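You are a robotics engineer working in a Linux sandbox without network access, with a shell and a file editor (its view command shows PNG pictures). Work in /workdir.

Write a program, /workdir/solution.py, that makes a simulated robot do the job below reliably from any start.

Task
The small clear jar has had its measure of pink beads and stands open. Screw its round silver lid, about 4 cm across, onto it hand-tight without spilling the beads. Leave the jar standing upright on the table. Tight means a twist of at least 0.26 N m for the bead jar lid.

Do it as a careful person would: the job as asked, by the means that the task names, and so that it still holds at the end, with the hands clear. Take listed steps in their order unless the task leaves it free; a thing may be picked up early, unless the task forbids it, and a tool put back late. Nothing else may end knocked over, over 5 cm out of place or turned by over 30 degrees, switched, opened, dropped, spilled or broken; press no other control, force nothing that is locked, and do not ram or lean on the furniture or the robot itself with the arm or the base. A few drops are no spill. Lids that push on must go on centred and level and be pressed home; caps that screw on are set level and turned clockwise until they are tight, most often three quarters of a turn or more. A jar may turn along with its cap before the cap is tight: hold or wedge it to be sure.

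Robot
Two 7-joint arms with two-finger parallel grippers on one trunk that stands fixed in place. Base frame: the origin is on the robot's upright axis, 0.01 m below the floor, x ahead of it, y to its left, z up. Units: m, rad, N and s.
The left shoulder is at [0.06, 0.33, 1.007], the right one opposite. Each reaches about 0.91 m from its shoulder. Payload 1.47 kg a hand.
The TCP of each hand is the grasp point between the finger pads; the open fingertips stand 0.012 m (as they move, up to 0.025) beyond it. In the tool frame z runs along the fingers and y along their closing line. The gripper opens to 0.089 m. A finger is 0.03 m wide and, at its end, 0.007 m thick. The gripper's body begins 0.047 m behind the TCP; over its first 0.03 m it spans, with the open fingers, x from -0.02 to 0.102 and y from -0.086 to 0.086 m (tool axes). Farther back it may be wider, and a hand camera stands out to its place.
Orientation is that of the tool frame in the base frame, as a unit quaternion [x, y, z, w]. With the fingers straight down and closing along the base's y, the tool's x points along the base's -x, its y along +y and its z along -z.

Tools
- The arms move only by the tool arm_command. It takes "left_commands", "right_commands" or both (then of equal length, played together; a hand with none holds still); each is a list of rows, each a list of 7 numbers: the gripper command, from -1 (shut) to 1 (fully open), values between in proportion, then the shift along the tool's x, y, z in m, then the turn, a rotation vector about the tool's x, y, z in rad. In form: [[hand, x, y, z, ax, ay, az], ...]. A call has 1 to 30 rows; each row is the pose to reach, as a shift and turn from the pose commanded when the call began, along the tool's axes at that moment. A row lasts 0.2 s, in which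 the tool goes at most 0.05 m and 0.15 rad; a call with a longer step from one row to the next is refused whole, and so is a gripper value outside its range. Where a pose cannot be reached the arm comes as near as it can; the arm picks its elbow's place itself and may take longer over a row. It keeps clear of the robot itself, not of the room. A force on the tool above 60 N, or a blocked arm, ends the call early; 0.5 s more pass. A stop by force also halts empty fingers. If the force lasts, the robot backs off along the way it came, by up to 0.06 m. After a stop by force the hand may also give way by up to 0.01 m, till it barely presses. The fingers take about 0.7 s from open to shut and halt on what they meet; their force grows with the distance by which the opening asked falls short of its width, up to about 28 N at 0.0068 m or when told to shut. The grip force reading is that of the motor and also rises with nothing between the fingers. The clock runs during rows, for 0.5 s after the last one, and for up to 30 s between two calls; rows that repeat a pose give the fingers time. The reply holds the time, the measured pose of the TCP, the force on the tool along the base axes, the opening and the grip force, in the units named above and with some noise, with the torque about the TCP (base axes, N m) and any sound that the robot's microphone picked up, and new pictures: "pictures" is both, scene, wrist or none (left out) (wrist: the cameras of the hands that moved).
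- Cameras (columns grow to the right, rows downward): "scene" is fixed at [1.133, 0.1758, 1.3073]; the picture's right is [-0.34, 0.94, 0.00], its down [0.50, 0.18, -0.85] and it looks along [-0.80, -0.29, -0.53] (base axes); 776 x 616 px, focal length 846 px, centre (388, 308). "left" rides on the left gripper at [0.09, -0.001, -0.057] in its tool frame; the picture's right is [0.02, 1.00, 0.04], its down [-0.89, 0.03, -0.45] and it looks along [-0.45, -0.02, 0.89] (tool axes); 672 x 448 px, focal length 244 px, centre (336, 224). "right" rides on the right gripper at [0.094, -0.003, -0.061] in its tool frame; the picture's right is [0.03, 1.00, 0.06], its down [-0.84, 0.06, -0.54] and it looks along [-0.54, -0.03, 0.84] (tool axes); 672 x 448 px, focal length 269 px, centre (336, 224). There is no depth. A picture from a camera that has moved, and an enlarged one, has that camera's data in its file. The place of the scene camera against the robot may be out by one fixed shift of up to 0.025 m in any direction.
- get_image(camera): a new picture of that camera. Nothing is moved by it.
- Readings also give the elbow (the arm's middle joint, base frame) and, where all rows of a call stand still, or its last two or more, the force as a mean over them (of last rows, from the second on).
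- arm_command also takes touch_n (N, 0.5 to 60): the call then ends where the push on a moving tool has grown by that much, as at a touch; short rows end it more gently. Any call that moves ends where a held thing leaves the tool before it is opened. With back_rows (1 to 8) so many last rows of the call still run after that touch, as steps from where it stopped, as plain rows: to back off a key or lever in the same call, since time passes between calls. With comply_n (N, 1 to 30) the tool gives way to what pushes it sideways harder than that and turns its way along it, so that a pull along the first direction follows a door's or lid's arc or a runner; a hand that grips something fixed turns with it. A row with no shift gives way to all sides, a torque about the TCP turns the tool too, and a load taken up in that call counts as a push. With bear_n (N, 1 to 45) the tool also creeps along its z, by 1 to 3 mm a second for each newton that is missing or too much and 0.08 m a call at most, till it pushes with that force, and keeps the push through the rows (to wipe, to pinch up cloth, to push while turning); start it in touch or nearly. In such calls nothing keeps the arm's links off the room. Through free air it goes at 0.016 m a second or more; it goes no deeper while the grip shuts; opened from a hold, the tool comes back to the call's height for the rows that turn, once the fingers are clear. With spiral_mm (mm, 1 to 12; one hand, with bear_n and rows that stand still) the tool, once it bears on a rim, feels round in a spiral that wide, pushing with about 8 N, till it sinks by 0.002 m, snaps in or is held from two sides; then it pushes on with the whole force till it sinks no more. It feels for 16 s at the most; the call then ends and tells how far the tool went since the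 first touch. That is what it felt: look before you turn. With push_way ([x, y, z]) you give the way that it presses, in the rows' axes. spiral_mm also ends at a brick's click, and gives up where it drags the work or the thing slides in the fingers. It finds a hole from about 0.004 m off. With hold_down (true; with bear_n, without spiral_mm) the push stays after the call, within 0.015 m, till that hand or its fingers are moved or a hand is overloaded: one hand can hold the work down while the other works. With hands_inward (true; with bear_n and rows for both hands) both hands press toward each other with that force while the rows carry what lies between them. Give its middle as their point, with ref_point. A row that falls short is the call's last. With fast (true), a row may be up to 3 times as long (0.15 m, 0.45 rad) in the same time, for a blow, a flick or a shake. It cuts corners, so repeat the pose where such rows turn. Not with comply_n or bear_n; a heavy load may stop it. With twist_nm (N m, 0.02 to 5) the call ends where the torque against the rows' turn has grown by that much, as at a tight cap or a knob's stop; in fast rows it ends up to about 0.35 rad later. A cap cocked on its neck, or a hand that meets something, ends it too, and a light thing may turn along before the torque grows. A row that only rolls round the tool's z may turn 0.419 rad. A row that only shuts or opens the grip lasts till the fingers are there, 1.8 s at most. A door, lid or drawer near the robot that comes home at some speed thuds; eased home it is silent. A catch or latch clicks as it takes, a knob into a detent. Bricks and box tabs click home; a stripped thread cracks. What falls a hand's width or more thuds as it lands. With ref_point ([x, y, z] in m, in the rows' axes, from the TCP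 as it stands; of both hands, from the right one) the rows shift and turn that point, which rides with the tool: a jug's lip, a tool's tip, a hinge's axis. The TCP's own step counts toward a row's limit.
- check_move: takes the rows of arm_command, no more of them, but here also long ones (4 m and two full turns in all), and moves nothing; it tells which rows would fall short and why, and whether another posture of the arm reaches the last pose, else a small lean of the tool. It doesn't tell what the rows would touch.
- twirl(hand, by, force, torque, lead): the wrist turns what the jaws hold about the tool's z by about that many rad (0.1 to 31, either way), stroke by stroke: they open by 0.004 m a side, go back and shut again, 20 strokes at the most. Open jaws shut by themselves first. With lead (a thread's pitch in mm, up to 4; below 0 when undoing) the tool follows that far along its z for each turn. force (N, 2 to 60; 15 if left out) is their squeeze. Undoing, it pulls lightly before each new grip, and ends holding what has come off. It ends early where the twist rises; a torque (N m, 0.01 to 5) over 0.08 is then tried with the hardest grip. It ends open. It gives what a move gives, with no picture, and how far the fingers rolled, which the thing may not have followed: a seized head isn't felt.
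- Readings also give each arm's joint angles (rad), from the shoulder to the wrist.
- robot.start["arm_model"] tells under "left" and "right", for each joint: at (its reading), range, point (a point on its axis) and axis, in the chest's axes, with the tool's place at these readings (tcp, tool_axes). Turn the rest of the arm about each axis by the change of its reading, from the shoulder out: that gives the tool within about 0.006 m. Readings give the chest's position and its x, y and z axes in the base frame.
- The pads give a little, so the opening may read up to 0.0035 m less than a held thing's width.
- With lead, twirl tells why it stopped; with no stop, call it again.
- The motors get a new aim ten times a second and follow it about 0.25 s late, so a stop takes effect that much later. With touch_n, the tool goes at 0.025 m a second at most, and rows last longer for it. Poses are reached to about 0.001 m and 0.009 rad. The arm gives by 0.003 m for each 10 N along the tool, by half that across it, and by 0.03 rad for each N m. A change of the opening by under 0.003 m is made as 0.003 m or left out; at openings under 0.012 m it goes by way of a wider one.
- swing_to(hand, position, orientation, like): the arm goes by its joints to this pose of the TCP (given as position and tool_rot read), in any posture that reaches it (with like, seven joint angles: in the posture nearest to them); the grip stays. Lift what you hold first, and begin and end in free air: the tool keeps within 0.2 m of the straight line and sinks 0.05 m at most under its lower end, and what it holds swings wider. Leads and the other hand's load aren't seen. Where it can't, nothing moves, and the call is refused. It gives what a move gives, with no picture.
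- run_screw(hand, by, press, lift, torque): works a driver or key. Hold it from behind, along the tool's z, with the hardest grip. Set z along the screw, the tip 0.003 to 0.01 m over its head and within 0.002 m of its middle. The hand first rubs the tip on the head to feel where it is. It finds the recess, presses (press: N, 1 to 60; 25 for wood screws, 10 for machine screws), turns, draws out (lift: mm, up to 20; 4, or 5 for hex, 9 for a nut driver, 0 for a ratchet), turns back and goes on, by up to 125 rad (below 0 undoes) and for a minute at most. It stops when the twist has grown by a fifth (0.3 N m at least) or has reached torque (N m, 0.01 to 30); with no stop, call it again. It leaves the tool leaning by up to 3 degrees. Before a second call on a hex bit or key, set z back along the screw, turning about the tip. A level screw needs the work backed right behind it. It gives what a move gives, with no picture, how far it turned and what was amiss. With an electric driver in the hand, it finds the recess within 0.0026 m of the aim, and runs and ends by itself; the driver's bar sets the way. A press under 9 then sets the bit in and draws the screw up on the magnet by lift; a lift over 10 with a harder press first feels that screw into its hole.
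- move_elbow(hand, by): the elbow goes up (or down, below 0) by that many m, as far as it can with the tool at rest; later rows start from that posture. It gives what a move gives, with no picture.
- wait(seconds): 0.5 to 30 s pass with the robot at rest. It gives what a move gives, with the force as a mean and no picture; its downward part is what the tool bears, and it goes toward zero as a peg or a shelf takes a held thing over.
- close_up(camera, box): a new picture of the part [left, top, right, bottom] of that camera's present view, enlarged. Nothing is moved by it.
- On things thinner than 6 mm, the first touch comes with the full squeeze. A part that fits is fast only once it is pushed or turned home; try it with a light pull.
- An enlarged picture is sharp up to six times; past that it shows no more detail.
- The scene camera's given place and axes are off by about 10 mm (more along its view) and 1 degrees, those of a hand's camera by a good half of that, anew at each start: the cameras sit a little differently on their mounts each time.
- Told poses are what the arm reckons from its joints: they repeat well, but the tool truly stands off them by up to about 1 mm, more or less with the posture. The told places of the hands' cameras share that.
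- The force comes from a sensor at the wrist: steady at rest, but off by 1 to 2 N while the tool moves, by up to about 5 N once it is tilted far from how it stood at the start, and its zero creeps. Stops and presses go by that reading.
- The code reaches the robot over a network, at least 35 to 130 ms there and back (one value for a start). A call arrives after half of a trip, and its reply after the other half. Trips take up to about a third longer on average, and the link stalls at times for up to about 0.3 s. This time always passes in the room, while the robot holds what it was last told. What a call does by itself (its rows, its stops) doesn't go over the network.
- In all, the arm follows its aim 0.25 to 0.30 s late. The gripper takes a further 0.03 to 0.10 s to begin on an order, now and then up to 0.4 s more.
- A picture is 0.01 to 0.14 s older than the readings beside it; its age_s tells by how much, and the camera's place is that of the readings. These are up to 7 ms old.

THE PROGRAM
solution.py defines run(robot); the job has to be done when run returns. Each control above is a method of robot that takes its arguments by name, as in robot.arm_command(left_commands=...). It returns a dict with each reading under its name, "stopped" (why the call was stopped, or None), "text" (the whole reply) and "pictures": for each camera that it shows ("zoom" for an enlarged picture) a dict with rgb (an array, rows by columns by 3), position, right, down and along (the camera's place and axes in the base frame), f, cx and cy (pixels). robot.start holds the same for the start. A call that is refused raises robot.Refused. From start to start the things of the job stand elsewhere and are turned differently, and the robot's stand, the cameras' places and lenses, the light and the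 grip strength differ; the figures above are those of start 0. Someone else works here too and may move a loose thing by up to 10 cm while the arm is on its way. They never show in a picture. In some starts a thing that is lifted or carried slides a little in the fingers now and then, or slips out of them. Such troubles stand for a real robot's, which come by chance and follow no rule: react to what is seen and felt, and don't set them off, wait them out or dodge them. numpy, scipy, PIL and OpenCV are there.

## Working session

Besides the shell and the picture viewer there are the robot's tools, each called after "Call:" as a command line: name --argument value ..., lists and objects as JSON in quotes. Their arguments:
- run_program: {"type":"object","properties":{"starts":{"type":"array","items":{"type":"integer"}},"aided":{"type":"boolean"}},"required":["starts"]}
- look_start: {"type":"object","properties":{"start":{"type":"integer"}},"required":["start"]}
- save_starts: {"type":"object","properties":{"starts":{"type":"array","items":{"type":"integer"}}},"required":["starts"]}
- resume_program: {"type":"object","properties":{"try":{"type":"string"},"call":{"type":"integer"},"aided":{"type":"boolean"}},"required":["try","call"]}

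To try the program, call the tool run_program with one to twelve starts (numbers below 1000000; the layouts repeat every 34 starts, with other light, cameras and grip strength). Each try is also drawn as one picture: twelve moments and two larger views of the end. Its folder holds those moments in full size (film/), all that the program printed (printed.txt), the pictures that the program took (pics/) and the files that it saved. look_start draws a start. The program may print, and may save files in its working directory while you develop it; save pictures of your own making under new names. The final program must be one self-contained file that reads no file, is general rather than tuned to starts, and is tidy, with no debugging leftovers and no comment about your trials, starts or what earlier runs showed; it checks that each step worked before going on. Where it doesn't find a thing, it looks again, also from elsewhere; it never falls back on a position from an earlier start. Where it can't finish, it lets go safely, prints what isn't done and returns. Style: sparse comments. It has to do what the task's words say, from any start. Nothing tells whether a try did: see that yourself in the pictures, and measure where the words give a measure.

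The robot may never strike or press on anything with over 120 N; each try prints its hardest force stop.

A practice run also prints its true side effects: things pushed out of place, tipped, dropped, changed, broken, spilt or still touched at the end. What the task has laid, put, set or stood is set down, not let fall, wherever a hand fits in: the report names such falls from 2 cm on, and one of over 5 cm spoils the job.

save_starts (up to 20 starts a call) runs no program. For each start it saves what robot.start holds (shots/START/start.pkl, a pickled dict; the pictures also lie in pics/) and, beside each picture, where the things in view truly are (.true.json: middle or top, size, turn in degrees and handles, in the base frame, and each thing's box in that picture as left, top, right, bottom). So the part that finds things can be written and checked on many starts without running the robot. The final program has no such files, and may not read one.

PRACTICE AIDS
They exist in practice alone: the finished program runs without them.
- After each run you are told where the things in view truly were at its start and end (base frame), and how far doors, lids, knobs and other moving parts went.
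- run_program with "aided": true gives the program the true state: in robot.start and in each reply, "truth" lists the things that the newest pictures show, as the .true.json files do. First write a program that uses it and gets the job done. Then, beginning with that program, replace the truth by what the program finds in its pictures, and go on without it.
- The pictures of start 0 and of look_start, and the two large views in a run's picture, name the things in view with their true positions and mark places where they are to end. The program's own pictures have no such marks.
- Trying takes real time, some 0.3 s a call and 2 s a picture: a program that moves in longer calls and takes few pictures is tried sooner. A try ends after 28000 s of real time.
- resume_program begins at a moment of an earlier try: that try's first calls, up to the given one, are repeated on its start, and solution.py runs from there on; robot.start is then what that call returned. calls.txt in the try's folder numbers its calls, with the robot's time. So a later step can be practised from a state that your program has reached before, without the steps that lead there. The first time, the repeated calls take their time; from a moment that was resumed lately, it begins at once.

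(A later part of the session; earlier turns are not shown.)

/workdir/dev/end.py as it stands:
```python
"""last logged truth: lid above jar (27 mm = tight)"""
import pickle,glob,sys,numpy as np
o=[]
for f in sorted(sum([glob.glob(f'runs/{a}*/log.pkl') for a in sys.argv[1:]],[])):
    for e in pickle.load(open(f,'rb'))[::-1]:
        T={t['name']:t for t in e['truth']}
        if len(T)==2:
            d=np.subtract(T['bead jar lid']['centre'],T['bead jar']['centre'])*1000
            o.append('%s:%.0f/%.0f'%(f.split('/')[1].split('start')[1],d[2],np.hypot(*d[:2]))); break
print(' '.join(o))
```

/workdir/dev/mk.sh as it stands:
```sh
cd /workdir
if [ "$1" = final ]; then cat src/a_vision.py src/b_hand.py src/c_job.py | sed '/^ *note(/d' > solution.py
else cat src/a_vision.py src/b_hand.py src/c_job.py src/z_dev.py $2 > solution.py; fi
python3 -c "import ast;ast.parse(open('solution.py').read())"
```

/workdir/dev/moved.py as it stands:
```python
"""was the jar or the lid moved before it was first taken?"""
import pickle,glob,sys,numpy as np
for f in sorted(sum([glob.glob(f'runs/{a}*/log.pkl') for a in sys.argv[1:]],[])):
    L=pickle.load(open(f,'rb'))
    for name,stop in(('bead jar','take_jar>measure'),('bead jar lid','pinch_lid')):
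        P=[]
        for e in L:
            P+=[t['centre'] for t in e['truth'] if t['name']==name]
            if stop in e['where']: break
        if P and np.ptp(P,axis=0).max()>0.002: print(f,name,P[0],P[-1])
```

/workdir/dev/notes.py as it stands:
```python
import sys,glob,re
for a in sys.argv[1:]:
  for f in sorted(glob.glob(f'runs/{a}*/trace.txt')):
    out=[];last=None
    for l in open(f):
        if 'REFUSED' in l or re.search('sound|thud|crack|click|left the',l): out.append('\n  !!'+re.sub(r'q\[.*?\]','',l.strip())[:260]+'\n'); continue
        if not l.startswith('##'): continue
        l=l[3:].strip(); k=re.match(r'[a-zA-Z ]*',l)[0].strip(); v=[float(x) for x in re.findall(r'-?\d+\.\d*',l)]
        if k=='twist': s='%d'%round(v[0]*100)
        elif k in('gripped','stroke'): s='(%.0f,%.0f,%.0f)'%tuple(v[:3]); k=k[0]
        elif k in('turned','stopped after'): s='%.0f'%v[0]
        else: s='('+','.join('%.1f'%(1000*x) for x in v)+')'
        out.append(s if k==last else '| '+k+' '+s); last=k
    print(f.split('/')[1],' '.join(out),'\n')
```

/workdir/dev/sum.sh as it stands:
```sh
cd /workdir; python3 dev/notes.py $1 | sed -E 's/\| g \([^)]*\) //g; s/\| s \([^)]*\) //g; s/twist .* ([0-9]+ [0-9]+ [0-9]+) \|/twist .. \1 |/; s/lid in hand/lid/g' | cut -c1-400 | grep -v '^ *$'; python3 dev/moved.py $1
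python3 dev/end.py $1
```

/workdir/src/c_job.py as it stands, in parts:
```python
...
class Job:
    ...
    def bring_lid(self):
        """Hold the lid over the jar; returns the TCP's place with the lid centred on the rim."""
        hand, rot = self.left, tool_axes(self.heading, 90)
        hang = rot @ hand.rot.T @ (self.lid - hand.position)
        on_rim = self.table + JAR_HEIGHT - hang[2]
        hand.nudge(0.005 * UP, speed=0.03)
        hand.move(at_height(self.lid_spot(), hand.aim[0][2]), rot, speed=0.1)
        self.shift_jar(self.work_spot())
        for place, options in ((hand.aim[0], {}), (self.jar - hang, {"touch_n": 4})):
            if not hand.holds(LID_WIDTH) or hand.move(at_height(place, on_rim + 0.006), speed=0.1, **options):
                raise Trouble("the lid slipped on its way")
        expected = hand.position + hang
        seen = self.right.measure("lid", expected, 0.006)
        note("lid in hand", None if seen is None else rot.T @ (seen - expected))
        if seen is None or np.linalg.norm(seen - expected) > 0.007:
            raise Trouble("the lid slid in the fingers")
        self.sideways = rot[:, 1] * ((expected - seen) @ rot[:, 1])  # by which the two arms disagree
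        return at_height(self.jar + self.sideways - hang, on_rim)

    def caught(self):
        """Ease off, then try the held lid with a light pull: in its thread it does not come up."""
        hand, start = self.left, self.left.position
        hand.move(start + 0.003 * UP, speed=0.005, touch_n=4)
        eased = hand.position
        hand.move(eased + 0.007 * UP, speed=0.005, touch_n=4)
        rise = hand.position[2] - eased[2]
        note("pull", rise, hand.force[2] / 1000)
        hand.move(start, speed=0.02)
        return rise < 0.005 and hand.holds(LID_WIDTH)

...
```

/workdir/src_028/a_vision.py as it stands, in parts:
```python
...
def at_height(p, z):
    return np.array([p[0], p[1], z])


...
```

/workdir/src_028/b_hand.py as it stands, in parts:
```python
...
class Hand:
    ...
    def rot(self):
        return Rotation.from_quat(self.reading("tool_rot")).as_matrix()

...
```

Call:
run_program --starts '[212,213,214,215,216,217,218,219,220,221,222,223]'

```text
start 212: the program ran to its end; ended at 209 s after 142 calls; force stops 0; side effects: none; picture: runs/030_start212/film.png
truly, at the start (base frame, m): bead jar middle [0.626, -0.123, 0.797], turned -18.0 degrees
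truly, at the end (base frame, m): bead jar middle [0.627, -0.123, 0.797], turned -22.0 degrees; bead jar lid middle [0.627, -0.123, 0.824], turned 47.0 degrees; envelope middle [0.749, -0.567, 0.77], turned -86.0 degrees
truly, parts that move: striped card cover turns from 0 (shut) to 110 (open) degrees: 20.8 at the start, 20.8 to 20.8 on the way, 20.8 at the end
Done: the lid came tight at 0.54 N m after 272 degrees

start 213: the program ran to its end; ended at 299 s after 198 calls; force stops 0; side effects: none; picture: runs/030_start213/film.png
truly, at the start (base frame, m): bead jar middle [0.577, -0.022, 0.779], turned 113.0 degrees; bead jar lid middle [0.663, -0.034, 0.756], turned -96.0 degrees
truly, at the end (base frame, m): bead jar middle [0.578, -0.023, 0.779], turned 106.0 degrees
truly, parts that move: blank kraft card cover turns from 0 (shut) to 110 (open) degrees: 23.3 at the start, 23.3 to 23.3 on the way, 23.3 at the end; striped card cover turns from 0 (shut) to 110 (open) degrees: 20.8 at the start, 20.8 to 20.8 on the way, 20.8 at the end; kraft greeting card cover turns from 0 (shut) to 110 (open) degrees: 50 at the start, 50 to 50 on the way, 50 at the end
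Setback: the lid slid in the fingers
Done: the lid came tight at 0.64 N m after 271 degrees

start 214: the program ran to its end; ended at 197 s after 134 calls; force stops 0; side effects: none; picture: runs/030_start214/film.png
truly, at the start (base frame, m): bead jar middle [0.669, -0.247, 0.785], turned -148.0 degrees; envelope middle [0.817, -0.494, 0.758], turned -115.0 degrees; bead jar lid middle [0.693, 0.037, 0.762], turned -92.0 degrees; pink envelope flap middle [0.848, -0.509, 0.763], turned to 172.0 degrees (shut 180.0, open 10.0)
truly, at the end (base frame, m): bead jar middle [0.671, -0.245, 0.785], turned -152.0 degrees; bead jar lid middle [0.671, -0.245, 0.812], turned 34.0 degrees
truly, parts that move: pink envelope flap turns from 180 (shut) to 10 (open) degrees: 172 at the start, 172 to 172 on the way, 172 at the end; striped card cover turns from 0 (shut) to 110 (open) degrees: 20.8 at the start, 20.8 to 20.8 on the way, 20.8 at the end; kraft greeting card cover turns from 0 (shut) to 110 (open) degrees: 50 at the start, 50 to 50 on the way, 50 at the end
Done: the lid came tight at 0.56 N m after 277 degrees

start 215: the program ran to its end; ended at 172 s after 113 calls; force stops 0; side effects: none; picture: runs/030_start215/film.png
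truly, at the start (base frame, m): bead jar middle [0.577, -0.131, 0.782], turned 90.0 degrees; bead jar lid middle [0.648, 0.098, 0.758], turned -83.0 degrees
truly, at the end (base frame, m): bead jar middle [0.578, -0.131, 0.782], turned 96.0 degrees; bead jar lid middle [0.578, -0.131, 0.809], turned 56.0 degrees
truly, parts that move: striped card cover turns from 0 (shut) to 110 (open) degrees: 20.8 at the start, 20.8 to 20.8 on the way, 20.8 at the end; blank kraft card cover turns from 0 (shut) to 110 (open) degrees: 23.2 at the start, 23.2 to 23.2 on the way, 23.2 at the end; kraft greeting card cover turns from 0 (shut) to 110 (open) degrees: 50 at the start, 50 to 50 on the way, 50 at the end
Done: the lid came tight at 0.58 N m after 272 degrees

start 216: the program ran to its end; ended at 188 s after 129 calls; force stops 0; side effects: none; picture: runs/030_start216/film.png
truly, at the start (base frame, m): bead jar middle [0.764, -0.102, 0.784], turned -105.0 degrees; bead jar lid middle [0.655, 0.082, 0.761], turned -91.0 degrees
truly, at the end (base frame, m): bead jar middle [0.764, -0.099, 0.784], turned -113.0 degrees
truly, parts that move: striped card cover turns from 0 (shut) to 110 (open) degrees: 20.8 at the start, 20.8 to 20.8 on the way, 20.8 at the end; blank kraft card cover turns from 0 (shut) to 110 (open) degrees: 23.2 at the start, 23.2 to 23.2 on the way, 23.2 at the end; kraft greeting card cover turns from 0 (shut) to 110 (open) degrees: 50 at the start, 50 to 50 on the way, 50 at the end
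Done: the lid came tight at 0.55 N m after 283 degrees

start 217: the program ran to its end; ended at 293 s after 190 calls; force stops 0; side effects: none; picture: runs/030_start217/film.png
truly, at the start (base frame, m): bead jar middle [0.726, 0.032, 0.789], turned 161.0 degrees; bead jar lid middle [0.644, 0.085, 0.765], turned -89.0 degrees
truly, at the end (base frame, m): bead jar middle [0.728, 0.032, 0.789], turned 162.0 degrees
truly, parts that move: striped card cover turns from 0 (shut) to 110 (open) degrees: 20.8 at the start, 20.8 to 20.8 on the way, 20.8 at the end; blank kraft card cover turns from 0 (shut) to 110 (open) degrees: 23.2 at the start, 23.2 to 23.2 on the way, 23.2 at the end; kraft greeting card cover turns from 0 (shut) to 110 (open) degrees: 50 at the start, 50 to 50 on the way, 50 at the end
Setback: the lid's thread did not catch
Done: the lid came tight at 0.60 N m after 270 degrees

start 218: the program ran to its end; ended at 170 s after 109 calls; force stops 0; side effects: none; picture: runs/030_start218/film.png
truly, at the start (base frame, m): bead jar middle [0.595, -0.14, 0.792], turned 8.0 degrees; bead jar lid middle [0.682, 0.081, 0.768], turned -84.0 degrees
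truly, at the end (base frame, m): bead jar middle [0.596, -0.138, 0.792], turned 8.0 degrees; bead jar lid middle [0.596, -0.138, 0.819], turned 51.0 degrees; blank kraft card cover middle [0.748, 0.569, 0.782], turned to 23.4 degrees (shut 0.0, open 110.0)
truly, parts that move: striped card cover turns from 0 (shut) to 110 (open) degrees: 20.8 at the start, 20.8 to 20.8 on the way, 20.8 at the end; blank kraft card cover turns from 0 (shut) to 110 (open) degrees: 23.4 at the start, 23.4 to 23.4 on the way, 23.4 at the end; kraft greeting card cover turns from 0 (shut) to 110 (open) degrees: 50 at the start, 50 to 50 on the way, 50 at the end
Done: the lid came tight at 0.71 N m after 273 degrees

start 219: the program ran to its end; ended at 187 s after 131 calls; force stops 0; side effects: none; picture: runs/030_start219/film.png
truly, at the start (base frame, m): bead jar middle [0.757, -0.204, 0.781], turned -112.0 degrees; bead jar lid middle [0.719, 0.084, 0.758], turned -89.0 degrees
truly, at the end (base frame, m): bead jar middle [0.758, -0.205, 0.781], turned -117.0 degrees; bead jar lid middle [0.758, -0.205, 0.808], turned 33.0 degrees
truly, parts that move: pink envelope flap turns from 180 (shut) to 10 (open) degrees: 172 at the start, 172 to 172 on the way, 172 at the end; striped card cover turns from 0 (shut) to 110 (open) degrees: 20.8 at the start, 20.8 to 20.8 on the way, 20.8 at the end; kraft greeting card cover turns from 0 (shut) to 110 (open) degrees: 50 at the start, 50 to 50 on the way, 50 at the end
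Done: the lid came tight at 0.57 N m after 272 degrees

start 220: the program ran to its end; ended at 172 s after 113 calls; force stops 0; side effects: none; picture: runs/030_start220/film.png
truly, at the start (base frame, m): bead jar middle [0.748, -0.091, 0.799], turned 132.0 degrees
truly, at the end (base frame, m): bead jar middle [0.748, -0.091, 0.799], turned 127.0 degrees
truly, parts that move: blank kraft card cover turns from 0 (shut) to 110 (open) degrees: 23.2 at the start, 23.2 to 23.2 on the way, 23.2 at the end; striped card cover turns from 0 (shut) to 110 (open) degrees: 20.8 at the start, 20.8 to 20.8 on the way, 20.8 at the end; kraft greeting card cover turns from 0 (shut) to 110 (open) degrees: 50 at the start, 50 to 50 on the way, 50 at the end
Done: the lid came tight at 0.60 N m after 273 degrees

start 221: the program ran to its end; ended at 179 s after 112 calls; force stops 0; side effects: none; picture: runs/030_start221/film.png
truly, at the start (base frame, m): bead jar middle [0.712, -0.215, 0.798], turned 171.0 degrees; bead jar lid middle [0.642, -0.031, 0.774], turned -96.0 degrees
truly, at the end (base frame, m): bead jar middle [0.712, -0.213, 0.798], turned 167.0 degrees; bead jar lid middle [0.712, -0.213, 0.825], turned 36.0 degrees
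truly, parts that move: striped card cover turns from 0 (shut) to 110 (open) degrees: 20.8 at the start, 20.8 to 20.8 on the way, 20.8 at the end; blank kraft card cover turns from 0 (shut) to 110 (open) degrees: 23.2 at the start, 23.2 to 23.2 on the way, 23.2 at the end; kraft greeting card cover turns from 0 (shut) to 110 (open) degrees: 50 at the start, 50 to 50 on the way, 50 at the end
Done: the lid came tight at 0.59 N m after 273 degrees

start 222: the program ran to its end; ended at 242 s after 173 calls; force stops 0; side effects: none; picture: runs/030_start222/film.png
truly, at the start (base frame, m): bead jar middle [0.695, -0.195, 0.788], turned -42.0 degrees; bead jar lid middle [0.725, 0.065, 0.764], turned -88.0 degrees
truly, at the end (base frame, m): bead jar middle [0.696, -0.194, 0.788], turned -62.0 degrees; bead jar lid middle [0.696, -0.194, 0.815], turned 26.0 degrees
truly, parts that move: pink envelope flap turns from 180 (shut) to 10 (open) degrees: 172 at the start, 172 to 172 on the way, 172 at the end; striped card cover turns from 0 (shut) to 110 (open) degrees: 20.8 at the start, 20.8 to 20.8 on the way, 20.8 at the end; kraft greeting card cover turns from 0 (shut) to 110 (open) degrees: 50 at the start, 50 to 50 on the way, 50 at the end
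Done: the lid came tight at 0.58 N m after 288 degrees

start 223: the program ran to its end; ended at 226 s after 150 calls; force stops 0; side effects: none; picture: runs/030_start223/film.png
truly, at the start (base frame, m): bead jar middle [0.569, -0.388, 0.792], turned -87.0 degrees; bead jar lid middle [0.727, -0.063, 0.768], turned -95.0 degrees
truly, at the end (base frame, m): bead jar middle [0.569, -0.388, 0.792], turned -84.0 degrees; bead jar lid middle [0.569, -0.388, 0.819], turned 11.0 degrees
truly, parts that move: pink envelope flap turns from 180 (shut) to 10 (open) degrees: 172 at the start, 172 to 172 on the way, 172 at the end; striped card cover turns from 0 (shut) to 110 (open) degrees: 20.8 at the start, 20.8 to 20.8 on the way, 20.8 at the end; kraft greeting card cover turns from 0 (shut) to 110 (open) degrees: 50 at the start, 50 to 50 on the way, 50 at the end
Done: the lid came tight at 0.55 N m after 270 degrees
```

```bash
cd /workdir && sh dev/sum.sh 030
```

```text
030_start212 | lid (0.3,0.9,1.1) | touch (-0.0,0.0,4.7) | pull (2.2,-0.8) | stopped after 257 | twist .. 15 24 54 | turned 272 
030_start213 | lid (-1.0,0.2,-6.1) | pull (7.0,-0.2) | lid (0.2,-0.2,-3.3) | touch (-0.0,-0.1,8.1) | pull (1.9,-1.4) | stopped after 264 | twist .. 27 50 64 | turned 271 
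030_start214 | lid (-0.7,0.1,0.6) | touch (0.2,0.1,-0.0) (-0.7,0.1,0.2) (1.3,0.3,4.6) | pull (1.4,-1.2) | stopped after 257 | twist .. 46 51 56 | turned 277 
030_start215 | lid (2.0,-0.3,-0.7) | touch (0.1,0.6,-0.0) (-0.9,-0.1,4.3) | pull (1.4,0.7) | stopped after 268 | twist .. 24 38 58 | turned 272 
030_start216 | lid (1.1,-0.1,0.2) | touch (-0.3,-0.3,4.6) | pull (1.9,-1.0) | stopped after 262 | twist .. 47 50 55 | turned 283 
030_start217 | lid (2.1,0.1,-3.0) | touch (0.3,-0.2,3.5) | pull (7.3,-0.8) (6.7,-0.6) | lid (1.7,-0.3,0.8) | touch (-0.0,0.1,0.3) (-1.1,-0.2,4.7) | pull (2.0,-1.3) | stopped after 268 | twist 21 41 60 | turned 270 
030_start218 | lid (1.4,-1.0,2.0) | touch (-0.3,0.3,4.2) | pull (1.1,-1.4) | stopped after 269 | twist .. 28 47 71 | turned 273 
030_start219 | lid (1.9,-1.0,1.7) | touch (0.4,0.4,0.2) (-1.0,-0.4,4.4) | pull (2.0,-1.5) | stopped after 251 | twist .. 22 38 57 | turned 272 
030_start220 | lid (0.0,0.1,1.6) | touch (-0.4,-0.0,4.3) | pull (2.2,-1.5) | stopped after 270 | twist 22 42 60 | turned 273 
030_start221 | lid (1.1,0.3,0.9) | touch (-0.3,-0.3,4.6) | pull (2.6,-1.7) | stopped after 270 | twist 21 39 59 | turned 273 
030_start222 | lid (1.2,0.9,1.3) | touch (0.2,0.0,0.1) (-0.6,0.1,4.7) | pull (3.1,-2.6) | stopped after 252 | twist .. 37 51 58 | turned 288 
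030_start223 | lid (1.7,0.6,1.2) | touch (0.1,0.2,0.1) (-0.1,0.2,-0.2) (1.1,-0.1,0.1) (-1.0,0.3,0.5) (2.1,0.1,0.1) (-0.1,0.2,0.0) | spiral (-4.2,0.2,4.5) | pull (2.1,-1.5) | stopped after 267 | twist .. 6 33 55 | turned 270 
```

```bash
cd /workdir && grep -n "bring_lid\|seat_lid\|pinch_lid\|measure \|##" runs/030_start223/trace.txt | sed -E 's/ q\[[^]]*\]//' | sed -n '8,80p' | cut -c1-210
```

```text
38:   measure open jar [ 0.6175 -0.1934  0.7628] -> [ 0.6174 -0.1933  0.7629]
45:   measure lid [ 0.7171 -0.0439  0.775 ] -> None
48:   measure lid [ 0.7264 -0.0636  0.7629] -> [ 0.7271 -0.063   0.7627]
51:   measure lid [ 0.7271 -0.063   0.7627] -> [ 0.7276 -0.0634  0.7626]
52:41 work>pick_lid>pinch_lid>move l t55.4 p[0.7261,-0.0624,0.8054] yaw-30.7 F[-0.1,0.6,0.2] Tz-0.02 g0.056 
53:42 work>pick_lid>pinch_lid>look>picture left 
54:   measure lid [ 0.7276 -0.0634  0.7626] -> [ 0.7274 -0.0636  0.7621]
55:43 work>pick_lid>pinch_lid>move l t57.8 p[0.726,-0.0622,0.7891] yaw-30.6 F[0.2,0.5,0.6] Tz-0.03 g0.056 stopped in row 9 (left hand): the force on the tool changed by as much as was asked; the commanded pose 
56:44 work>pick_lid>pinch_lid>move l t58.8 p[0.7261,-0.0633,0.7925] yaw-30.3 F[-0.2,0.4,0.0] Tz-0.01 g0.056 
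57:45 work>pick_lid>pinch_lid>grip l t60.5 p[0.7261,-0.0633,0.7925] yaw-30.3 F[-0.1,0.6,-0.1] Tz-0.02 g0.0404 
65:   measure lid [0.6782 0.0364 0.7622] -> [0.6769 0.0366 0.7623]
66:53 work>pick_lid>pinch_lid>move l t69.0 p[0.6776,0.0363,0.8001] yaw-25.4 F[0.1,0.5,0.3] Tz-0.01 g0.0564 
67:54 work>pick_lid>pinch_lid>look>picture left 
68:   measure lid [0.6769 0.0366 0.7623] -> [0.6783 0.0368 0.7627]
69:55 work>pick_lid>pinch_lid>move l t71.5 p[0.6778,0.0368,0.7848] yaw-25.4 F[0.2,0.5,0.2] Tz0.0 g0.0564 stopped in row 9 (left hand): the force on the tool changed by as much as was asked; the commanded pose n
70:56 work>pick_lid>pinch_lid>move l t72.5 p[0.6785,0.0362,0.788] yaw-25.4 F[-0.1,0.6,-0.2] Tz0.0 g0.0564 
71:57 work>pick_lid>pinch_lid>grip l t74.2 p[0.6786,0.0362,0.7882] yaw-25.4 F[-0.2,0.8,-0.2] Tz-0.01 g0.04 
72:58 work>bring_lid>nudge>move l t75.0 p[0.6782,0.036,0.7929] yaw-25.4 F[-0.1,0.3,0.0] Tz0.0 g0.04 
73:59 work>bring_lid>move l t76.9 p[0.6785,0.0358,0.7933] yaw25.4 F[-0.2,0.7,0.5] Tz0.0 g0.04 
74:60 work>bring_lid>shift_jar>carry_jar>move r t77.7 p[0.6076,-0.1984,0.7931] yaw25.2 F[0.2,-2.9,-4.8] Tz0.42 g0.046 
75:61 work>bring_lid>shift_jar>carry_jar>move r t80.7 p[0.6224,-0.04,0.7927] yaw24.8 F[0.1,-2.9,-4.7] Tz0.4 g0.046 
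76:62 work>bring_lid>shift_jar>carry_jar>nudge>move r t82.3 p[0.6224,-0.0395,0.79] yaw25.2 F[0.1,-3.2,-3.5] Tz0.41 g0.046 stopped in row 5 (right hand): the force on the tool changed by as much as was asked; th
77:63 work>bring_lid>shift_jar>grip r t83.3 p[0.6223,-0.0394,0.7899] yaw25.0 F[-0.1,-3.3,-4.2] Tz0.45 g0.0544 
78:64 work>bring_lid>shift_jar>grip r t85.0 p[0.6223,-0.0394,0.79] yaw25.0 F[-0.1,-2.8,-4.0] Tz0.38 g0.046 
79:65 work>bring_lid>shift_jar>measure>look>picture right 
80:   measure open jar [ 0.6316 -0.035   0.7623] -> [ 0.6327 -0.0341  0.763 ]
81:66 work>bring_lid>move l t86.5 p[0.6784,0.0358,0.8523] yaw25.4 F[0.1,0.4,0.3] Tz0.0 g0.04 
82:67 work>bring_lid>move l t90.5 p[0.6337,-0.0341,0.8511] yaw25.3 F[0.0,0.9,-0.2] Tz0.0 g0.04 
83:68 work>bring_lid>measure>look>picture right 
84:   measure lid [ 0.6332 -0.0343  0.8252] -> [ 0.635  -0.0342  0.8241]
85:## lid in hand [0.0017 0.0006 0.0012]
86:69 work>seat_lid>move l t91.7 p[0.6338,-0.0341,0.8475] yaw25.4 F[0.1,0.4,0.1] Tz0.01 g0.04 
87:70 work>seat_lid>settle>nudge>move l t92.5 p[0.633,-0.0331,0.8477] yaw25.4 F[0.2,0.4,0.1] Tz-0.01 g0.04 
88:71 work>seat_lid>nudge>move l t94.0 p[0.6331,-0.0334,0.8461] yaw25.4 F[0.1,0.2,0.5] Tz0.0 g0.04 stopped in row 5 (left hand): the force on the tool changed by as much as was asked; the commanded pose now lie
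89:## touch [0.0001 0.0002 0.0001]
90:72 work>seat_lid>move l t94.8 p[0.632,-0.0332,0.848] yaw25.3 F[0.3,0.1,0.2] Tz0.0 g0.04 
91:73 work>seat_lid>settle>nudge>move l t95.6 p[0.6323,-0.033,0.8481] yaw25.4 F[0.1,0.2,0.0] Tz0.0 g0.04 
92:74 work>seat_lid>settle>nudge>move l t96.4 p[0.6318,-0.034,0.8465] yaw25.3 F[0.3,0.4,0.0] Tz0.0 g0.04 
93:75 work>seat_lid>settle>nudge>move l t97.2 p[0.6321,-0.034,0.8484] yaw25.4 F[0.0,0.4,0.2] Tz0.0 g0.04 
94:76 work>seat_lid>settle>nudge>move l t97.9 p[0.6326,-0.0332,0.8472] yaw25.4 F[-0.1,0.0,0.2] Tz0.0 g0.04 
95:77 work>seat_lid>nudge>move l t99.5 p[0.6329,-0.0335,0.8464] yaw25.4 F[0.0,0.2,0.8] Tz0.0 g0.04 stopped in row 5 (left hand): the force on the tool changed by as much as was asked; the commanded pose now lie
96:## touch [-0.0001  0.0002 -0.0002]
97:78 work>seat_lid>move l t100.3 p[0.6327,-0.0335,0.8473] yaw25.4 F[-0.1,0.1,0.0] Tz0.0 g0.04 
98:79 work>seat_lid>settle>nudge>move l t101.1 p[0.6337,-0.0326,0.8473] yaw25.4 F[-0.2,0.0,-0.2] Tz0.0 g0.04 
99:80 work>seat_lid>settle>nudge>move l t101.9 p[0.6337,-0.0327,0.8483] yaw25.4 F[0.0,0.0,0.1] Tz0.0 g0.04 
100:81 work>seat_lid>settle>nudge>move l t102.7 p[0.6337,-0.0327,0.8481] yaw25.4 F[-0.1,0.1,-0.1] Tz0.0 g0.04 
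101:82 work>seat_lid>nudge>move l t104.2 p[0.6338,-0.0327,0.8461] yaw25.4 F[-0.1,0.1,0.7] Tz0.0 g0.04 stopped in row 5 (left hand): the force on the tool changed by as much as was asked; the commanded pose now 
102:## touch [ 0.0011 -0.0001  0.0001]
103:83 work>seat_lid>move l t105.0 p[0.6307,-0.0341,0.8479] yaw24.8 F[0.1,0.4,-0.2] Tz0.0 g0.04 
104:84 work>seat_lid>settle>nudge>move l t105.8 p[0.6313,-0.0344,0.8478] yaw25.0 F[-0.1,0.4,0.1] Tz0.0 g0.04 
105:85 work>seat_lid>nudge>move l t107.4 p[0.6321,-0.034,0.8457] yaw25.0 F[0.0,0.3,0.1] Tz-0.01 g0.04 stopped in row 5 (left hand): the force on the tool changed by as much as was asked; the commanded pose now 
106:## touch [-0.001   0.0003  0.0005]
107:86 work>seat_lid>move l t108.2 p[0.6336,-0.0326,0.8479] yaw25.4 F[-0.1,0.2,0.1] Tz0.0 g0.04 
108:87 work>seat_lid>settle>nudge>move l t109.0 p[0.6336,-0.0327,0.848] yaw25.4 F[0.0,0.3,0.2] Tz0.0 g0.04 
109:88 work>seat_lid>settle>nudge>move l t109.7 p[0.6353,-0.0325,0.8479] yaw25.4 F[-0.2,0.3,0.0] Tz0.01 g0.04 
110:89 work>seat_lid>settle>nudge>move l t110.5 p[0.6337,-0.0326,0.8484] yaw25.4 F[-0.1,0.4,0.0] Tz0.0 g0.04 
111:90 work>seat_lid>settle>nudge>move l t111.3 p[0.6349,-0.0324,0.8466] yaw25.4 F[-0.2,0.2,-0.1] Tz0.0 g0.04 
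112:91 work>seat_lid>nudge>move l t112.8 p[0.6348,-0.0324,0.8461] yaw25.4 F[-0.1,0.3,0.5] Tz0.0 g0.04 stopped in row 5 (left hand): the force on the tool changed by as much as was asked; the commanded pose now 
113:## touch [0.0021 0.0001 0.0001]
114:92 work>seat_lid>move l t113.6 p[0.6329,-0.0333,0.8473] yaw25.4 F[0.1,0.4,0.0] Tz-0.01 g0.04 
115:93 work>seat_lid>nudge>move l t115.2 p[0.6329,-0.0335,0.8462] yaw25.4 F[0.3,0.2,0.3] Tz0.0 g0.04 stopped in row 5 (left hand): the force on the tool changed by as much as was asked; the commanded pose now l
116:## touch [-0.0001  0.0002  0.    ]
117:94 work>seat_lid>move l t127.0 p[0.6292,-0.0352,0.8417] yaw25.4 F[0.0,0.4,0.4] Tz0.0 g0.04 the left tool went since the first touch: [-0.0039,-0.0016,-0.0042] stopped in row 5 (left hand): it sank and bears
118:## spiral [-0.0042  0.0002  0.0045]
119:95 work>seat_lid>nudge>move l t127.8 p[0.6293,-0.0352,0.8417] yaw25.5 F[-0.4,0.8,1.8] Tz0.0 g0.04 
120:96 work>seat_lid>roll>move l t131.2 p[0.6294,-0.0354,0.8412] yaw-19.5 F[0.2,-1.1,0.6] Tz0.0 g0.04 
121:97 work>seat_lid>caught>move l t132.9 p[0.6295,-0.0354,0.8427] yaw-19.5 F[-0.2,-0.4,-1.0] Tz-0.01 g0.04 stopped in row 4 (left hand): the force on the tool changed by as much as was asked; the commanded pos
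122:98 work>seat_lid>caught>move l t134.6 p[0.6293,-0.035,0.8448] yaw-19.5 F[-0.1,0.2,-1.5] Tz0.0 g0.04 stopped in row 6 (left hand): the force on the tool changed by as much as was asked; the commanded pose no
123:## pull 0.0021 -0.0015
124:99 work>seat_lid>caught>move l t135.4 p[0.6297,-0.0356,0.8427] yaw-19.5 F[-2.3,1.3,3.4] Tz-0.01 g0.04 
129:## gripped [-3.7  1.7  2.2] -0.0100
131:## stroke [-3.5 -0.7  1.7] 0.0100
137:## gripped [-3.5  1.6  2.1] 0.0000
```

```bash
cd /workdir && for s in 212 222; do echo == $s; grep -v "^##\|^   " runs/030_start$s/trace.txt | awk '{print $2}' | sed 's/^work>//' | uniq -c | awk '{printf "%s×%s ", $2, $1}' | cut -c1-2600; echo; done
```

```text
== 212
survey>swing×2 survey>look>picture×2 survey>search>measure>look>picture×2 swing×1 fetch_jar>take_jar>move×1 fetch_jar>take_jar>refind>measure>look>picture×1 fetch_jar>take_jar>move×1 fetch_jar>take_jar>measure>look>picture×1 fetch_jar>take_jar>grip×2 fetch_jar>search>look>picture×1 fetch_jar>search>measure>look>picture×1 fetch_jar>carry_jar>move×2 fetch_jar>carry_jar>nudge>move×1 fetch_jar>release_jar>grip×2 fetch_jar>release_jar>rise>move×2 fetch_jar>release_jar>grip×1 hold_jar>swing×1 hold_jar>move×1 hold_jar>measure>look>picture×1 hold_jar>move×1 hold_jar>measure>look>picture×1 hold_jar>move×1 hold_jar>measure>look>picture×1 hold_jar>grip×2 pick_lid>swing×1 pick_lid>grip×1 pick_lid>move×1 pick_lid>refind>measure>look>picture×1 pick_lid>pinch_lid>move×1 pick_lid>pinch_lid>look>picture×1 pick_lid>pinch_lid>move×2 pick_lid>pinch_lid>grip×1 pick_lid>draw_lid_near>nudge>move×3 pick_lid>grip×1 pick_lid>move×1 pick_lid>shift_jar>carry_jar>move×2 pick_lid>shift_jar>carry_jar>nudge>move×1 pick_lid>shift_jar>grip×2 pick_lid>shift_jar>measure>look>picture×1 pick_lid>move×1 pick_lid>refind>measure>look>picture×1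 pick_lid>pinch_lid>move×1 pick_lid>pinch_lid>look>picture×1 pick_lid>pinch_lid>move×2 pick_lid>pinch_lid>grip×1 bring_lid>nudge>move×1 bring_lid>move×1 bring_lid>shift_jar>carry_jar>move×2 bring_lid>shift_jar>carry_jar>nudge>move×1 bring_lid>shift_jar>grip×2 bring_lid>shift_jar>measure>look>picture×1 bring_lid>move×2 bring_lid>measure>look>picture×1 seat_lid>move×1 seat_lid>settle>nudge>move×2 seat_lid>nudge>move×2 seat_lid>roll>move×1 seat_lid>caught>move×3 screw>stroke>regrip>grip×1 screw>stroke>regrip>move×1 screw>stroke>regrip>grip×1 screw>stroke>nudge>move×1 screw>stroke>move×1 screw>stroke>regrip>grip×1 screw>stroke>regrip>move×1 screw>stroke>regrip>grip×1 screw>stroke>nudge>move×1 screw>stroke>move×1 screw>stroke>regrip>grip×1 screw>stroke>regrip>move×1 screw>stroke>regrip>grip×1 screw>stroke>nudge>move×1 screw>stroke>move×1 screw>stroke>roll>move×17 let_go>release_lid>grip×1 let_go>release_lid>rise>move×2 let_go>release_lid>grip×1 let_go>swing×1 let_go>release_jar>grip×2 let_go>release_jar>rise>move×2 let_go>release_jar>grip×1 let_go>swing×1 put_back>swing×1 put_back>take_jar>move×1 put_back>take_jar>refind>measure>look>picture×1 put_back>take_jar>move×1 put_back>take_jar>measure>look>picture×1 put_back>take_jar>grip×2 put_back>carry_jar>move×2 put_back>carry_jar>nudge>move×1 put_back>release_jar>grip×2 put_back>release_jar>rise>move×2 put_back>release_jar>grip×1 put_back>refind>measure>look>picture×1 let_go>release_lid>grip×1 let_go>swing×1 let_g

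== 222
survey>swing×2 survey>look>picture×2 survey>search>measure>look>picture×2 swing×1 fetch_jar>take_jar>move×1 fetch_jar>take_jar>refind>measure>look>picture×1 fetch_jar>take_jar>move×1 fetch_jar>take_jar>measure>look>picture×1 fetch_jar>take_jar>grip×2 fetch_jar>search>look>picture×1 fetch_jar>search>measure>look>picture×1 fetch_jar>carry_jar>move×2 fetch_jar>carry_jar>nudge>move×1 fetch_jar>release_jar>grip×2 fetch_jar>release_jar>rise>move×2 fetch_jar>release_jar>grip×1 hold_jar>swing×1 hold_jar>move×1 hold_jar>measure>look>picture×1 hold_jar>move×1 hold_jar>measure>look>picture×1 hold_jar>move×1 hold_jar>measure>look>picture×1 hold_jar>grip×2 pick_lid>swing×1 pick_lid>grip×1 pick_lid>move×1 pick_lid>refind>measure>look>picture×1 pick_lid>pinch_lid>move×1 pick_lid>pinch_lid>look>picture×1 pick_lid>pinch_lid>move×2 pick_lid>pinch_lid>grip×1 pick_lid>draw_lid_near>nudge>move×3 pick_lid>grip×1 pick_lid>move×1 pick_lid>shift_jar>carry_jar>move×2 pick_lid>shift_jar>carry_jar>nudge>move×1 pick_lid>shift_jar>grip×2 pick_lid>shift_jar>measure>look>picture×1 pick_lid>move×1 pick_lid>refind>measure>look>picture×1 pick_lid>pinch_lid>move×1 pick_lid>pinch_lid>look>picture×1 pick_lid>pinch_lid>move×2 pick_lid>pinch_lid>grip×1 bring_lid>nudge>move×1 bring_lid>move×1 bring_lid>shift_jar>carry_jar>move×2 bring_lid>shift_jar>carry_jar>nudge>move×1 bring_lid>shift_jar>grip×2 bring_lid>shift_jar>measure>look>picture×1 bring_lid>move×2 bring_lid>measure>look>picture×1 seat_lid>move×1 seat_lid>settle>nudge>move×2 seat_lid>nudge>move×1 seat_lid>move×1 seat_lid>settle>nudge>move×3 seat_lid>nudge>move×2 seat_lid>roll>move×1 seat_lid>caught>move×3 screw>stroke>regrip>grip×1 screw>stroke>regrip>move×1 screw>stroke>regrip>settle>nudge>move×2 screw>stroke>regrip>grip×1 screw>stroke>nudge>move×1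 screw>stroke>move×1 screw>stroke>regrip>grip×1 screw>stroke>regrip>move×1 screw>stroke>regrip>grip×1 screw>stroke>nudge>move×1 screw>stroke>move×1 screw>stroke>regrip>grip×1 screw>stroke>regrip>move×1 screw>stroke>regrip>grip×1 screw>stroke>nudge>move×1 screw>stroke>move×1 screw>stroke>roll>move×41 let_go>release_lid>grip×1 let_go>release_lid>rise>move×2 let_go>release_lid>grip×1 let_go>swing×1 let_go>release_jar>grip×2 let_go>release_jar>rise>move×2 let_go>release_jar>grip×1 let_go>swing×1 put_back>swing×1 put_back>take_jar>move×1 put_back>take_jar>refind>measure>look>picture×1 put_back>take_jar>move×1 put_back>take_jar>measure>look>picture×1 put_back>take_jar>grip×2 put_back>carry_jar>move×2 put_back>carry_jar>nudge>move×1 put_back>release_jar>grip×2 put_back>release_jar>rise>move×2 put_ba
```

```bash
cd /workdir && cat > dev/seat.py <<'E'
import glob,re,numpy as np
rows=[]
for f in sorted(glob.glob('runs/0*/trace.txt')):
    n=int(f.split('/')[1][:3])
    if n<14: continue
    lid=None;T=[]
    def flush():
        if lid is None or not T: return
        z0=T[0][2]
        for i,t in enumerate(T):
            rows.append((n,int(f.split('start')[1].split('/')[0]),*lid,*t,i,i==len(T)-1 and ok))
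    ok=False
    for l in open(f):
        if not l.startswith('##'): continue
        v=[1000*float(x) for x in re.findall(r'-?\d+\.\d*',l)]
        if 'lid in hand' in l:
            flush(); lid=v if len(v)==3 else None;T=[];ok=False;sp=False;pulled=False
        elif 'touch' in l: T.append(v)
        elif 'spiral' in l: sp=True
        elif 'pull' in l and not pulled: pulled=True; ok=(v[0]<5) and not sp
        elif 'turned' in l and not pulled: ok=not sp
    flush()
R=np.array(rows,float); print(len(R), 'attempts', R[:,-1].sum(), 'seated', 'first-time', R[R[:,-2]==0,-1].mean())
R=R[np.abs(R[:,2:5]).max(1)<4]
from scipy.optimize import minimize
ok=R[:,-1]>0
def nll(p):
    ex=R[:,5]+p[0]*R[:,2]+p[1]*R[:,4]+p[2]; ey=R[:,6]+p[5]*R[:,3]+p[6]
    s=(p[3]-np.hypot(ex,ey))/p[4]
    pr=0.02+0.96/(1+np.exp(-s))
    return -np.sum(np.log(np.where(ok,pr,1-pr)))
for name,mask in (('none',[0,0,1,1,1,1,1]),('x',[1,0,1,1,1,1,1]),('xz',[1,1,1,1,1,1,1])):
    m=np.array(mask)
    r=minimize(lambda p:nll(p*m),[0.3,0,0,1.5,0.3,0,0],method='Nelder-Mead',options=dict(maxiter=9000,maxfev=9000))
    print(name,np.round(r.x*m,2),round(r.fun,1))
print('lid mean',R[R[:,-2]==0,2:5].mean(0),R[R[:,-2]==0,2:5].std(0))
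for r in R[~ok]: print(r[:2].astype(int),r[2:8].round(1))
E
python3 dev/seat.py
```

```text
171 attempts 106.0 seated first-time 0.7017543859649122
none [ 0.   -0.    0.42  1.07  0.41  0.09  0.38] 91.2
x [ 0.76 -0.   -0.36  0.95  0.15  0.22  0.3 ] 55.0
xz [ 0.76 -0.12 -0.21  0.96  0.18 -0.07  0.23] 59.2
lid mean [0.93893805 0.0079646  0.36725664] [0.82488225 0.53911458 1.14601599]
[14 13] [ 1.8  1.7 -1.3  0.2  0.4  0.3]
[14 16] [ 0.9  0.2 -0.2  0.2  0.7  0.2]
[14 22] [ 0.3  1.4 -2.  -0.2  0.  -0.1]
[14 24] [ 1.   0.4 -0.9 -0.3  0.1 -0.1]
[14 24] [ 1.   0.4 -0.9  1.   0.4  0.8]
[14 24] [ 1.   0.4 -0.9 -0.4  0.4 -0.1]
[16 24] [ 0.   0.   0.  -0.2  0.9 -0.7]
[16 24] [ 0.   0.   0.  -0.8 -0.4  2.2]
[16 24] [ 0.   0.   0.   0.9 -0.2  2. ]
[16 24] [ 0.   0.   0.  -1.8  0.6  2.1]
[16 24] [0.  0.  0.  1.3 0.1 2.1]
[16 24] [ 0.   0.   0.  -0.2 -0.2  2.2]
[16 26] [ 3.1 -0.1  1.8 -0.2 -0.1  0.8]
[17 26] [ 1.9  0.   0.2  0.2 -0.7  0.2]
[19 49] [ 1.4 -0.5  1.1  0.3  0.1 -0. ]
[20 57] [-0.2 -0.   1.  -0.7  0.6  0.3]
[20 57] [-0.2 -0.   1.  -0.6  0.1  0.2]
[20 63] [ 1.5  0.6 -0.3  0.2  0.6  0.3]
[22 73] [ 1.7  0.1 -0.5  0.2 -0.1  0.1]
[22 75] [ 1.7 -0.3 -0.1 -0.   0.1 -0.1]
[22 88] [ 0.5  0.4  1.3  1.1  0.6 -0. ]
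[22 89] [-1.6 -0.5 -1.2  0.6  1.   0.5]
[22 89] [-1.6 -0.5 -1.2 -0.9  0.5 -0.2]
[ 23 121] [ 1.  -0.1  0.6  0.5  0.4  0.1]
[23 78] [2.  0.7 0.2 1.  0.7 1. ]
[23 91] [ 1.6  0.   1.3  0.6  0.2 -0.1]
[24 24] [ 3.8 -0.4  2.   0.3  0.2 -0.1]
[24 24] [ 3.8 -0.4  2.  -0.7  0.6  0. ]
[24 24] [ 3.8 -0.4  2.   0.8 -0.3 -0.1]
[24 24] [ 3.8 -0.4  2.  -1.7  0.2 -0.2]
[24 24] [ 3.8 -0.4  2.   1.5  1.2 -0.1]
[24 24] [ 3.8 -0.4  2.   0.5  0.4 -0.3]
[24 28] [ 3.5  0.4  0.9  0.  -0.5  0. ]
[24 28] [ 3.5  0.4  0.9 -0.9  0.   0.1]
[24 28] [3.5 0.4 0.9 0.5 0.3 0.1]
[24 28] [ 3.5  0.4  0.9 -1.8  0.2  0.2]
[24 28] [3.5 0.4 0.9 1.4 0.2 0.1]
[24 28] [ 3.5  0.4  0.9 -0.  -0.2  0.2]
[25 15] [ 1.6 -0.5  0.7  0.2  0.4 -0.1]
[25 15] [ 1.6 -0.5  0.7 -0.9  0.3  4.3]
[25 28] [ 2.   0.4 -0.4  0.6  0.1  0.5]
[26 15] [ 1.9 -0.2 -0.2  0.8 -0.2  0.3]
[26 26] [ 2.1  0.3  0.4  0.  -0.5  0.3]
[ 28 103] [ 1.2 -0.4  0.1  0.8 -0.4 -0.1]
[ 28 105] [ 1.  -0.4 -1.8  1.   0.4  2.7]
[ 28 121] [ 1.1 -0.2  1.1  0.6 -0.2 -0.1]
[ 30 214] [-0.7  0.1  0.6  0.2  0.1 -0. ]
[ 30 214] [-0.7  0.1  0.6 -0.7  0.1  0.2]
[ 30 215] [ 2.  -0.3 -0.7  0.1  0.6 -0. ]
[ 30 217] [ 2.1  0.1 -3.   0.3 -0.2  3.5]
[ 30 217] [ 1.7 -0.3  0.8 -0.   0.1  0.3]
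[ 30 219] [ 1.9 -1.   1.7  0.4  0.4  0.2]
[ 30 222] [1.2 0.9 1.3 0.2 0.  0.1]
[ 30 223] [1.7 0.6 1.2 0.1 0.2 0.1]
[ 30 223] [ 1.7  0.6  1.2 -0.1  0.2 -0.2]
[ 30 223] [ 1.7  0.6  1.2  1.1 -0.1  0.1]
[ 30 223] [ 1.7  0.6  1.2 -1.   0.3  0.5]
[ 30 223] [1.7 0.6 1.2 2.1 0.1 0.1]
[ 30 223] [ 1.7  0.6  1.2 -0.1  0.2  0. ]
```

```bash
cd /workdir && grep -il "crack\|strip" runs/*/trace.txt runs/*/printed.txt 2>/dev/null | head; python3 - <<'E'
import glob,re
out=[]
for f in sorted(glob.glob('runs/0*/trace.txt')):
    v=[float(l.split()[-1]) for l in open(f) if l.startswith('## twist')]
    if v: out.append((max(v),f.split('/')[1],len(v)))
out.sort()
print(out[:14]); print(out[-14:])
E
grep "## twist" runs/030_start222/trace.txt | awk '{printf "%d ", $3*100}'; echo; grep "## twist" runs/030_start216/trace.txt | awk '{printf "%d ", $3*100}'; echo;  grep "## twist" runs/030_start218/trace.txt | awk '{printf "%d ", $3*100}'; ls dev
```

```text
[(0.53, '014_start15', 32), (0.53, '020_start57', 13), (0.53, '022_start70', 5), (0.53, '025_start6', 7), (0.54, '014_start17', 3), (0.54, '020_start60', 17), (0.54, '021_start67', 16), (0.54, '023_start70', 4), (0.54, '026_start24', 3), (0.54, '027_start6', 3), (0.54, '030_start212', 17), (0.55, '019_start44', 24), (0.55, '019_start46', 21), (0.55, '020_start53', 13)]
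[(0.69, '021_start900003', 3), (0.69, '023_start83', 3), (0.69, '023_start86', 3), (0.69, '026_start15', 29), (0.69, '028_start78', 3), (0.7, '014_start14', 3), (0.7, '021_start55', 3), (0.7, '026_start26', 27), (0.71, '014_start22', 23), (0.71, '021_start53', 14), (0.71, '030_start218', 4), (0.72, '026_start27', 11), (0.72, '028_start121', 3), (0.73, '020_start52', 27)]
8 12 13 14 15 15 15 16 18 19 19 19 20 19 21 21 21 21 21 21 21 31 46 49 47 42 41 40 37 35 31 30 24 19 17 19 21 27 37 51 57 
10 10 13 13 14 14 13 15 14 14 13 13 22 20 20 24 28 34 31 32 33 41 47 50 55 
7 28 47 71 base.py
cal0.py
e1.py
e2.py
e3.py
e4.py
e5.py
end.py
fp.py
fv.py
g.png
ik.py
ik2.py
last.py
lp.py
ls.py
m0.png
m1.png
m2.png
mk.sh
mont.py
mounts.py
moved.py
notes.py
pg.py
r0.png
s.png
seat.py
sheet.py
slide.py
sum.sh
surveys.pkl
tc.py
tc.txt
te.py
te2.py
te3.py
th.py
tm.py
tv.py
x_drop.py
x_fail.py
x_grid.py
x_move.py
x_side.py
x_stage.py
x_tilt.py
```

```bash
cd /workdir && python3 - <<'E'
p='src/c_job.py'
s=open(p).read()
old=s[s.index("        self.sideways = rot[:, 1] * ((expected - seen)"):s.index("    def caught(self):")]
new='''        error = expected - seen
        self.sideways = rot[:, 1] * (error @ rot[:, 1])  # by which the two arms disagree
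        ahead = 0.6 * rot[:, 0] * (error @ rot[:, 0])  # a picture is less sure along its line of sight
        return at_height(self.jar + self.sideways + ahead - hang, on_rim + min(0, error[2] + 0.001))

'''
s=s.replace(old,new)
open(p,'w').write(s)
E
echo "HAND_TIGHT = 3.0" > dev/x_hard.py; sh dev/mk.sh dev dev/x_hard.py
```

```text
(no output)
```

Call:
run_program --starts '[218,52,213,217,223]' --aided true

```text
start 218: the program ran to its end; ended at 186 s after 132 calls; force stops 0; side effects: none; picture: runs/031_start218/film.png
truly, at the start (base frame, m): bead jar middle [0.595, -0.14, 0.792], turned 8.0 degrees; bead jar lid middle [0.682, 0.081, 0.768], turned -84.0 degrees
truly, at the end (base frame, m): bead jar middle [0.596, -0.138, 0.792], turned 10.0 degrees; bead jar lid middle [0.596, -0.138, 0.819], turned 53.0 degrees; blank kraft card cover middle [0.748, 0.569, 0.782], turned to 23.4 degrees (shut 0.0, open 110.0)
truly, parts that move: striped card cover turns from 0 (shut) to 110 (open) degrees: 20.8 at the start, 20.8 to 20.8 on the way, 20.8 at the end; blank kraft card cover turns from 0 (shut) to 110 (open) degrees: 23.4 at the start, 23.4 to 23.4 on the way, 23.4 at the end; kraft greeting card cover turns from 0 (shut) to 110 (open) degrees: 50 at the start, 50 to 50 on the way, 50 at the end
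Done: the lid came tight at 0.48 N m after 292 degrees

start 52: the program ran to its end; ended at 236 s after 179 calls; force stops 0; side effects: none; picture: runs/031_start52/film.png
truly, at the start (base frame, m): bead jar middle [0.695, -0.195, 0.788], turned -42.0 degrees; bead jar lid middle [0.725, 0.065, 0.764], turned -88.0 degrees
truly, at the end (base frame, m): bead jar middle [0.695, -0.195, 0.788], turned -64.0 degrees; bead jar lid middle [0.695, -0.195, 0.815], turned 22.0 degrees
truly, parts that move: pink envelope flap turns from 180 (shut) to 10 (open) degrees: 172 at the start, 172 to 172 on the way, 172 at the end; striped card cover turns from 0 (shut) to 110 (open) degrees: 20.8 at the start, 20.8 to 20.8 on the way, 20.8 at the end; kraft greeting card cover turns from 0 (shut) to 110 (open) degrees: 50 at the start, 50 to 50 on the way, 50 at the end
Done: the lid came tight at 1.41 N m after 296 degrees

start 213: the program ran to its end; ended at 201 s after 141 calls; force stops 0; side effects: none; picture: runs/031_start213/film.png
truly, at the start (base frame, m): bead jar middle [0.577, -0.022, 0.779], turned 113.0 degrees; bead jar lid middle [0.663, -0.034, 0.756], turned -96.0 degrees
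truly, at the end (base frame, m): bead jar middle [0.577, -0.021, 0.779], turned 96.0 degrees
truly, parts that move: blank kraft card cover turns from 0 (shut) to 110 (open) degrees: 23.3 at the start, 23.3 to 23.3 on the way, 23.3 at the end; striped card cover turns from 0 (shut) to 110 (open) degrees: 20.8 at the start, 20.8 to 20.8 on the way, 20.8 at the end; kraft greeting card cover turns from 0 (shut) to 110 (open) degrees: 50 at the start, 50 to 50 on the way, 50 at the end
Done: the lid came tight at 1.23 N m after 294 degrees

start 217: the program ran to its end; ended at 197 s after 134 calls; force stops 0; side effects: none; picture: runs/031_start217/film.png
truly, at the start (base frame, m): bead jar middle [0.726, 0.032, 0.789], turned 161.0 degrees; bead jar lid middle [0.644, 0.085, 0.765], turned -89.0 degrees
truly, at the end (base frame, m): bead jar middle [0.727, 0.03, 0.789], turned 145.0 degrees
truly, parts that move: striped card cover turns from 0 (shut) to 110 (open) degrees: 20.8 at the start, 20.8 to 20.8 on the way, 20.8 at the end; blank kraft card cover turns from 0 (shut) to 110 (open) degrees: 23.2 at the start, 23.2 to 23.2 on the way, 23.2 at the end; kraft greeting card cover turns from 0 (shut) to 110 (open) degrees: 50 at the start, 50 to 50 on the way, 50 at the end
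Done: the lid came tight at 0.80 N m after 294 degrees

start 223: the program ran to its end; ended at 211 s after 152 calls; force stops 0; side effects: none; picture: runs/031_start223/film.png
truly, at the start (base frame, m): bead jar middle [0.569, -0.388, 0.792], turned -87.0 degrees; bead jar lid middle [0.727, -0.063, 0.768], turned -95.0 degrees
truly, at the end (base frame, m): bead jar middle [0.569, -0.389, 0.792], turned -94.0 degrees; bead jar lid middle [0.569, -0.389, 0.819], turned 1.0 degrees
truly, parts that move: pink envelope flap turns from 180 (shut) to 10 (open) degrees: 172 at the start, 172 to 172 on the way, 172 at the end; striped card cover turns from 0 (shut) to 110 (open) degrees: 20.8 at the start, 20.8 to 20.8 on the way, 20.8 at the end; kraft greeting card cover turns from 0 (shut) to 110 (open) degrees: 50 at the start, 50 to 50 on the way, 50 at the end
Done: the lid came tight at 0.78 N m after 291 degrees
```

```bash
cd /workdir && python3 dev/notes.py 031 | sed -E 's/\| g \([^)]*\) //g; s/\| s \([^)]*\) //g'; python3 dev/end.py 031
```

```text
031_start213 | lid in hand (0.3,-0.1,-3.4) | touch (0.4,-0.1,6.7) | pull (2.2,-1.5) | stopped after 270 | twist 23 49 64 86 108 105 107 109 118 123 130 135 143 146 150 154 129 135 138 139 131 130 130 129 128 126 123 123 | turned 294 

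031_start217 | lid in hand (1.8,-0.3,0.5) | touch (-0.2,-0.1,4.7) | pull (1.4,-1.3) | stopped after 270 | twist 22 42 60 73 76 80 87 93 98 104 105 106 106 105 106 105 103 103 100 98 94 94 90 89 87 85 83 80 | turned 294 

031_start218 | lid in hand (-0.4,-0.9,0.9) | touch (-0.5,0.2,4.4) | pull (2.9,-2.2) | stopped after 267 | twist 2 13 32 55 61 66 72 77 81 83 85 78 74 71 70 68 67 65 64 61 57 57 52 53 53 53 52 53 48 | turned 292 

031_start223 | lid in hand (2.2,0.4,0.9) | touch (-0.3,0.3,4.9) | pull (2.0,-1.3) | stopped after 267 | twist 21 41 61 80 81 80 79 78 74 72 69 68 67 65 55 52 49 49 53 59 66 72 76 79 79 78 77 78 | turned 291 

031_start52 | lid in hand (2.0,0.1,1.8) | touch (-0.1,0.1,4.5) | pull (2.5,-1.9) | stopped after 252 | twist 6 15 17 17 18 18 19 21 21 21 23 24 25 25 26 27 28 28 29 29 29 29 29 30 54 68 95 116 125 125 125 124 121 117 115 111 109 107 97 96 89 89 94 100 106 122 140 145 147 138 141 | turned 296 

213:27/0 217:27/0 218:27/0 223:27/0 52:27/0
```

```bash
cd /workdir && sh dev/mk.sh && tail -3 solution.py
```

```text
    finally:
        open('trace.txt', 'w').write('\n'.join(_lines) + '\n')
        _pickle.dump(_log, open('log.pkl', 'wb'))
```

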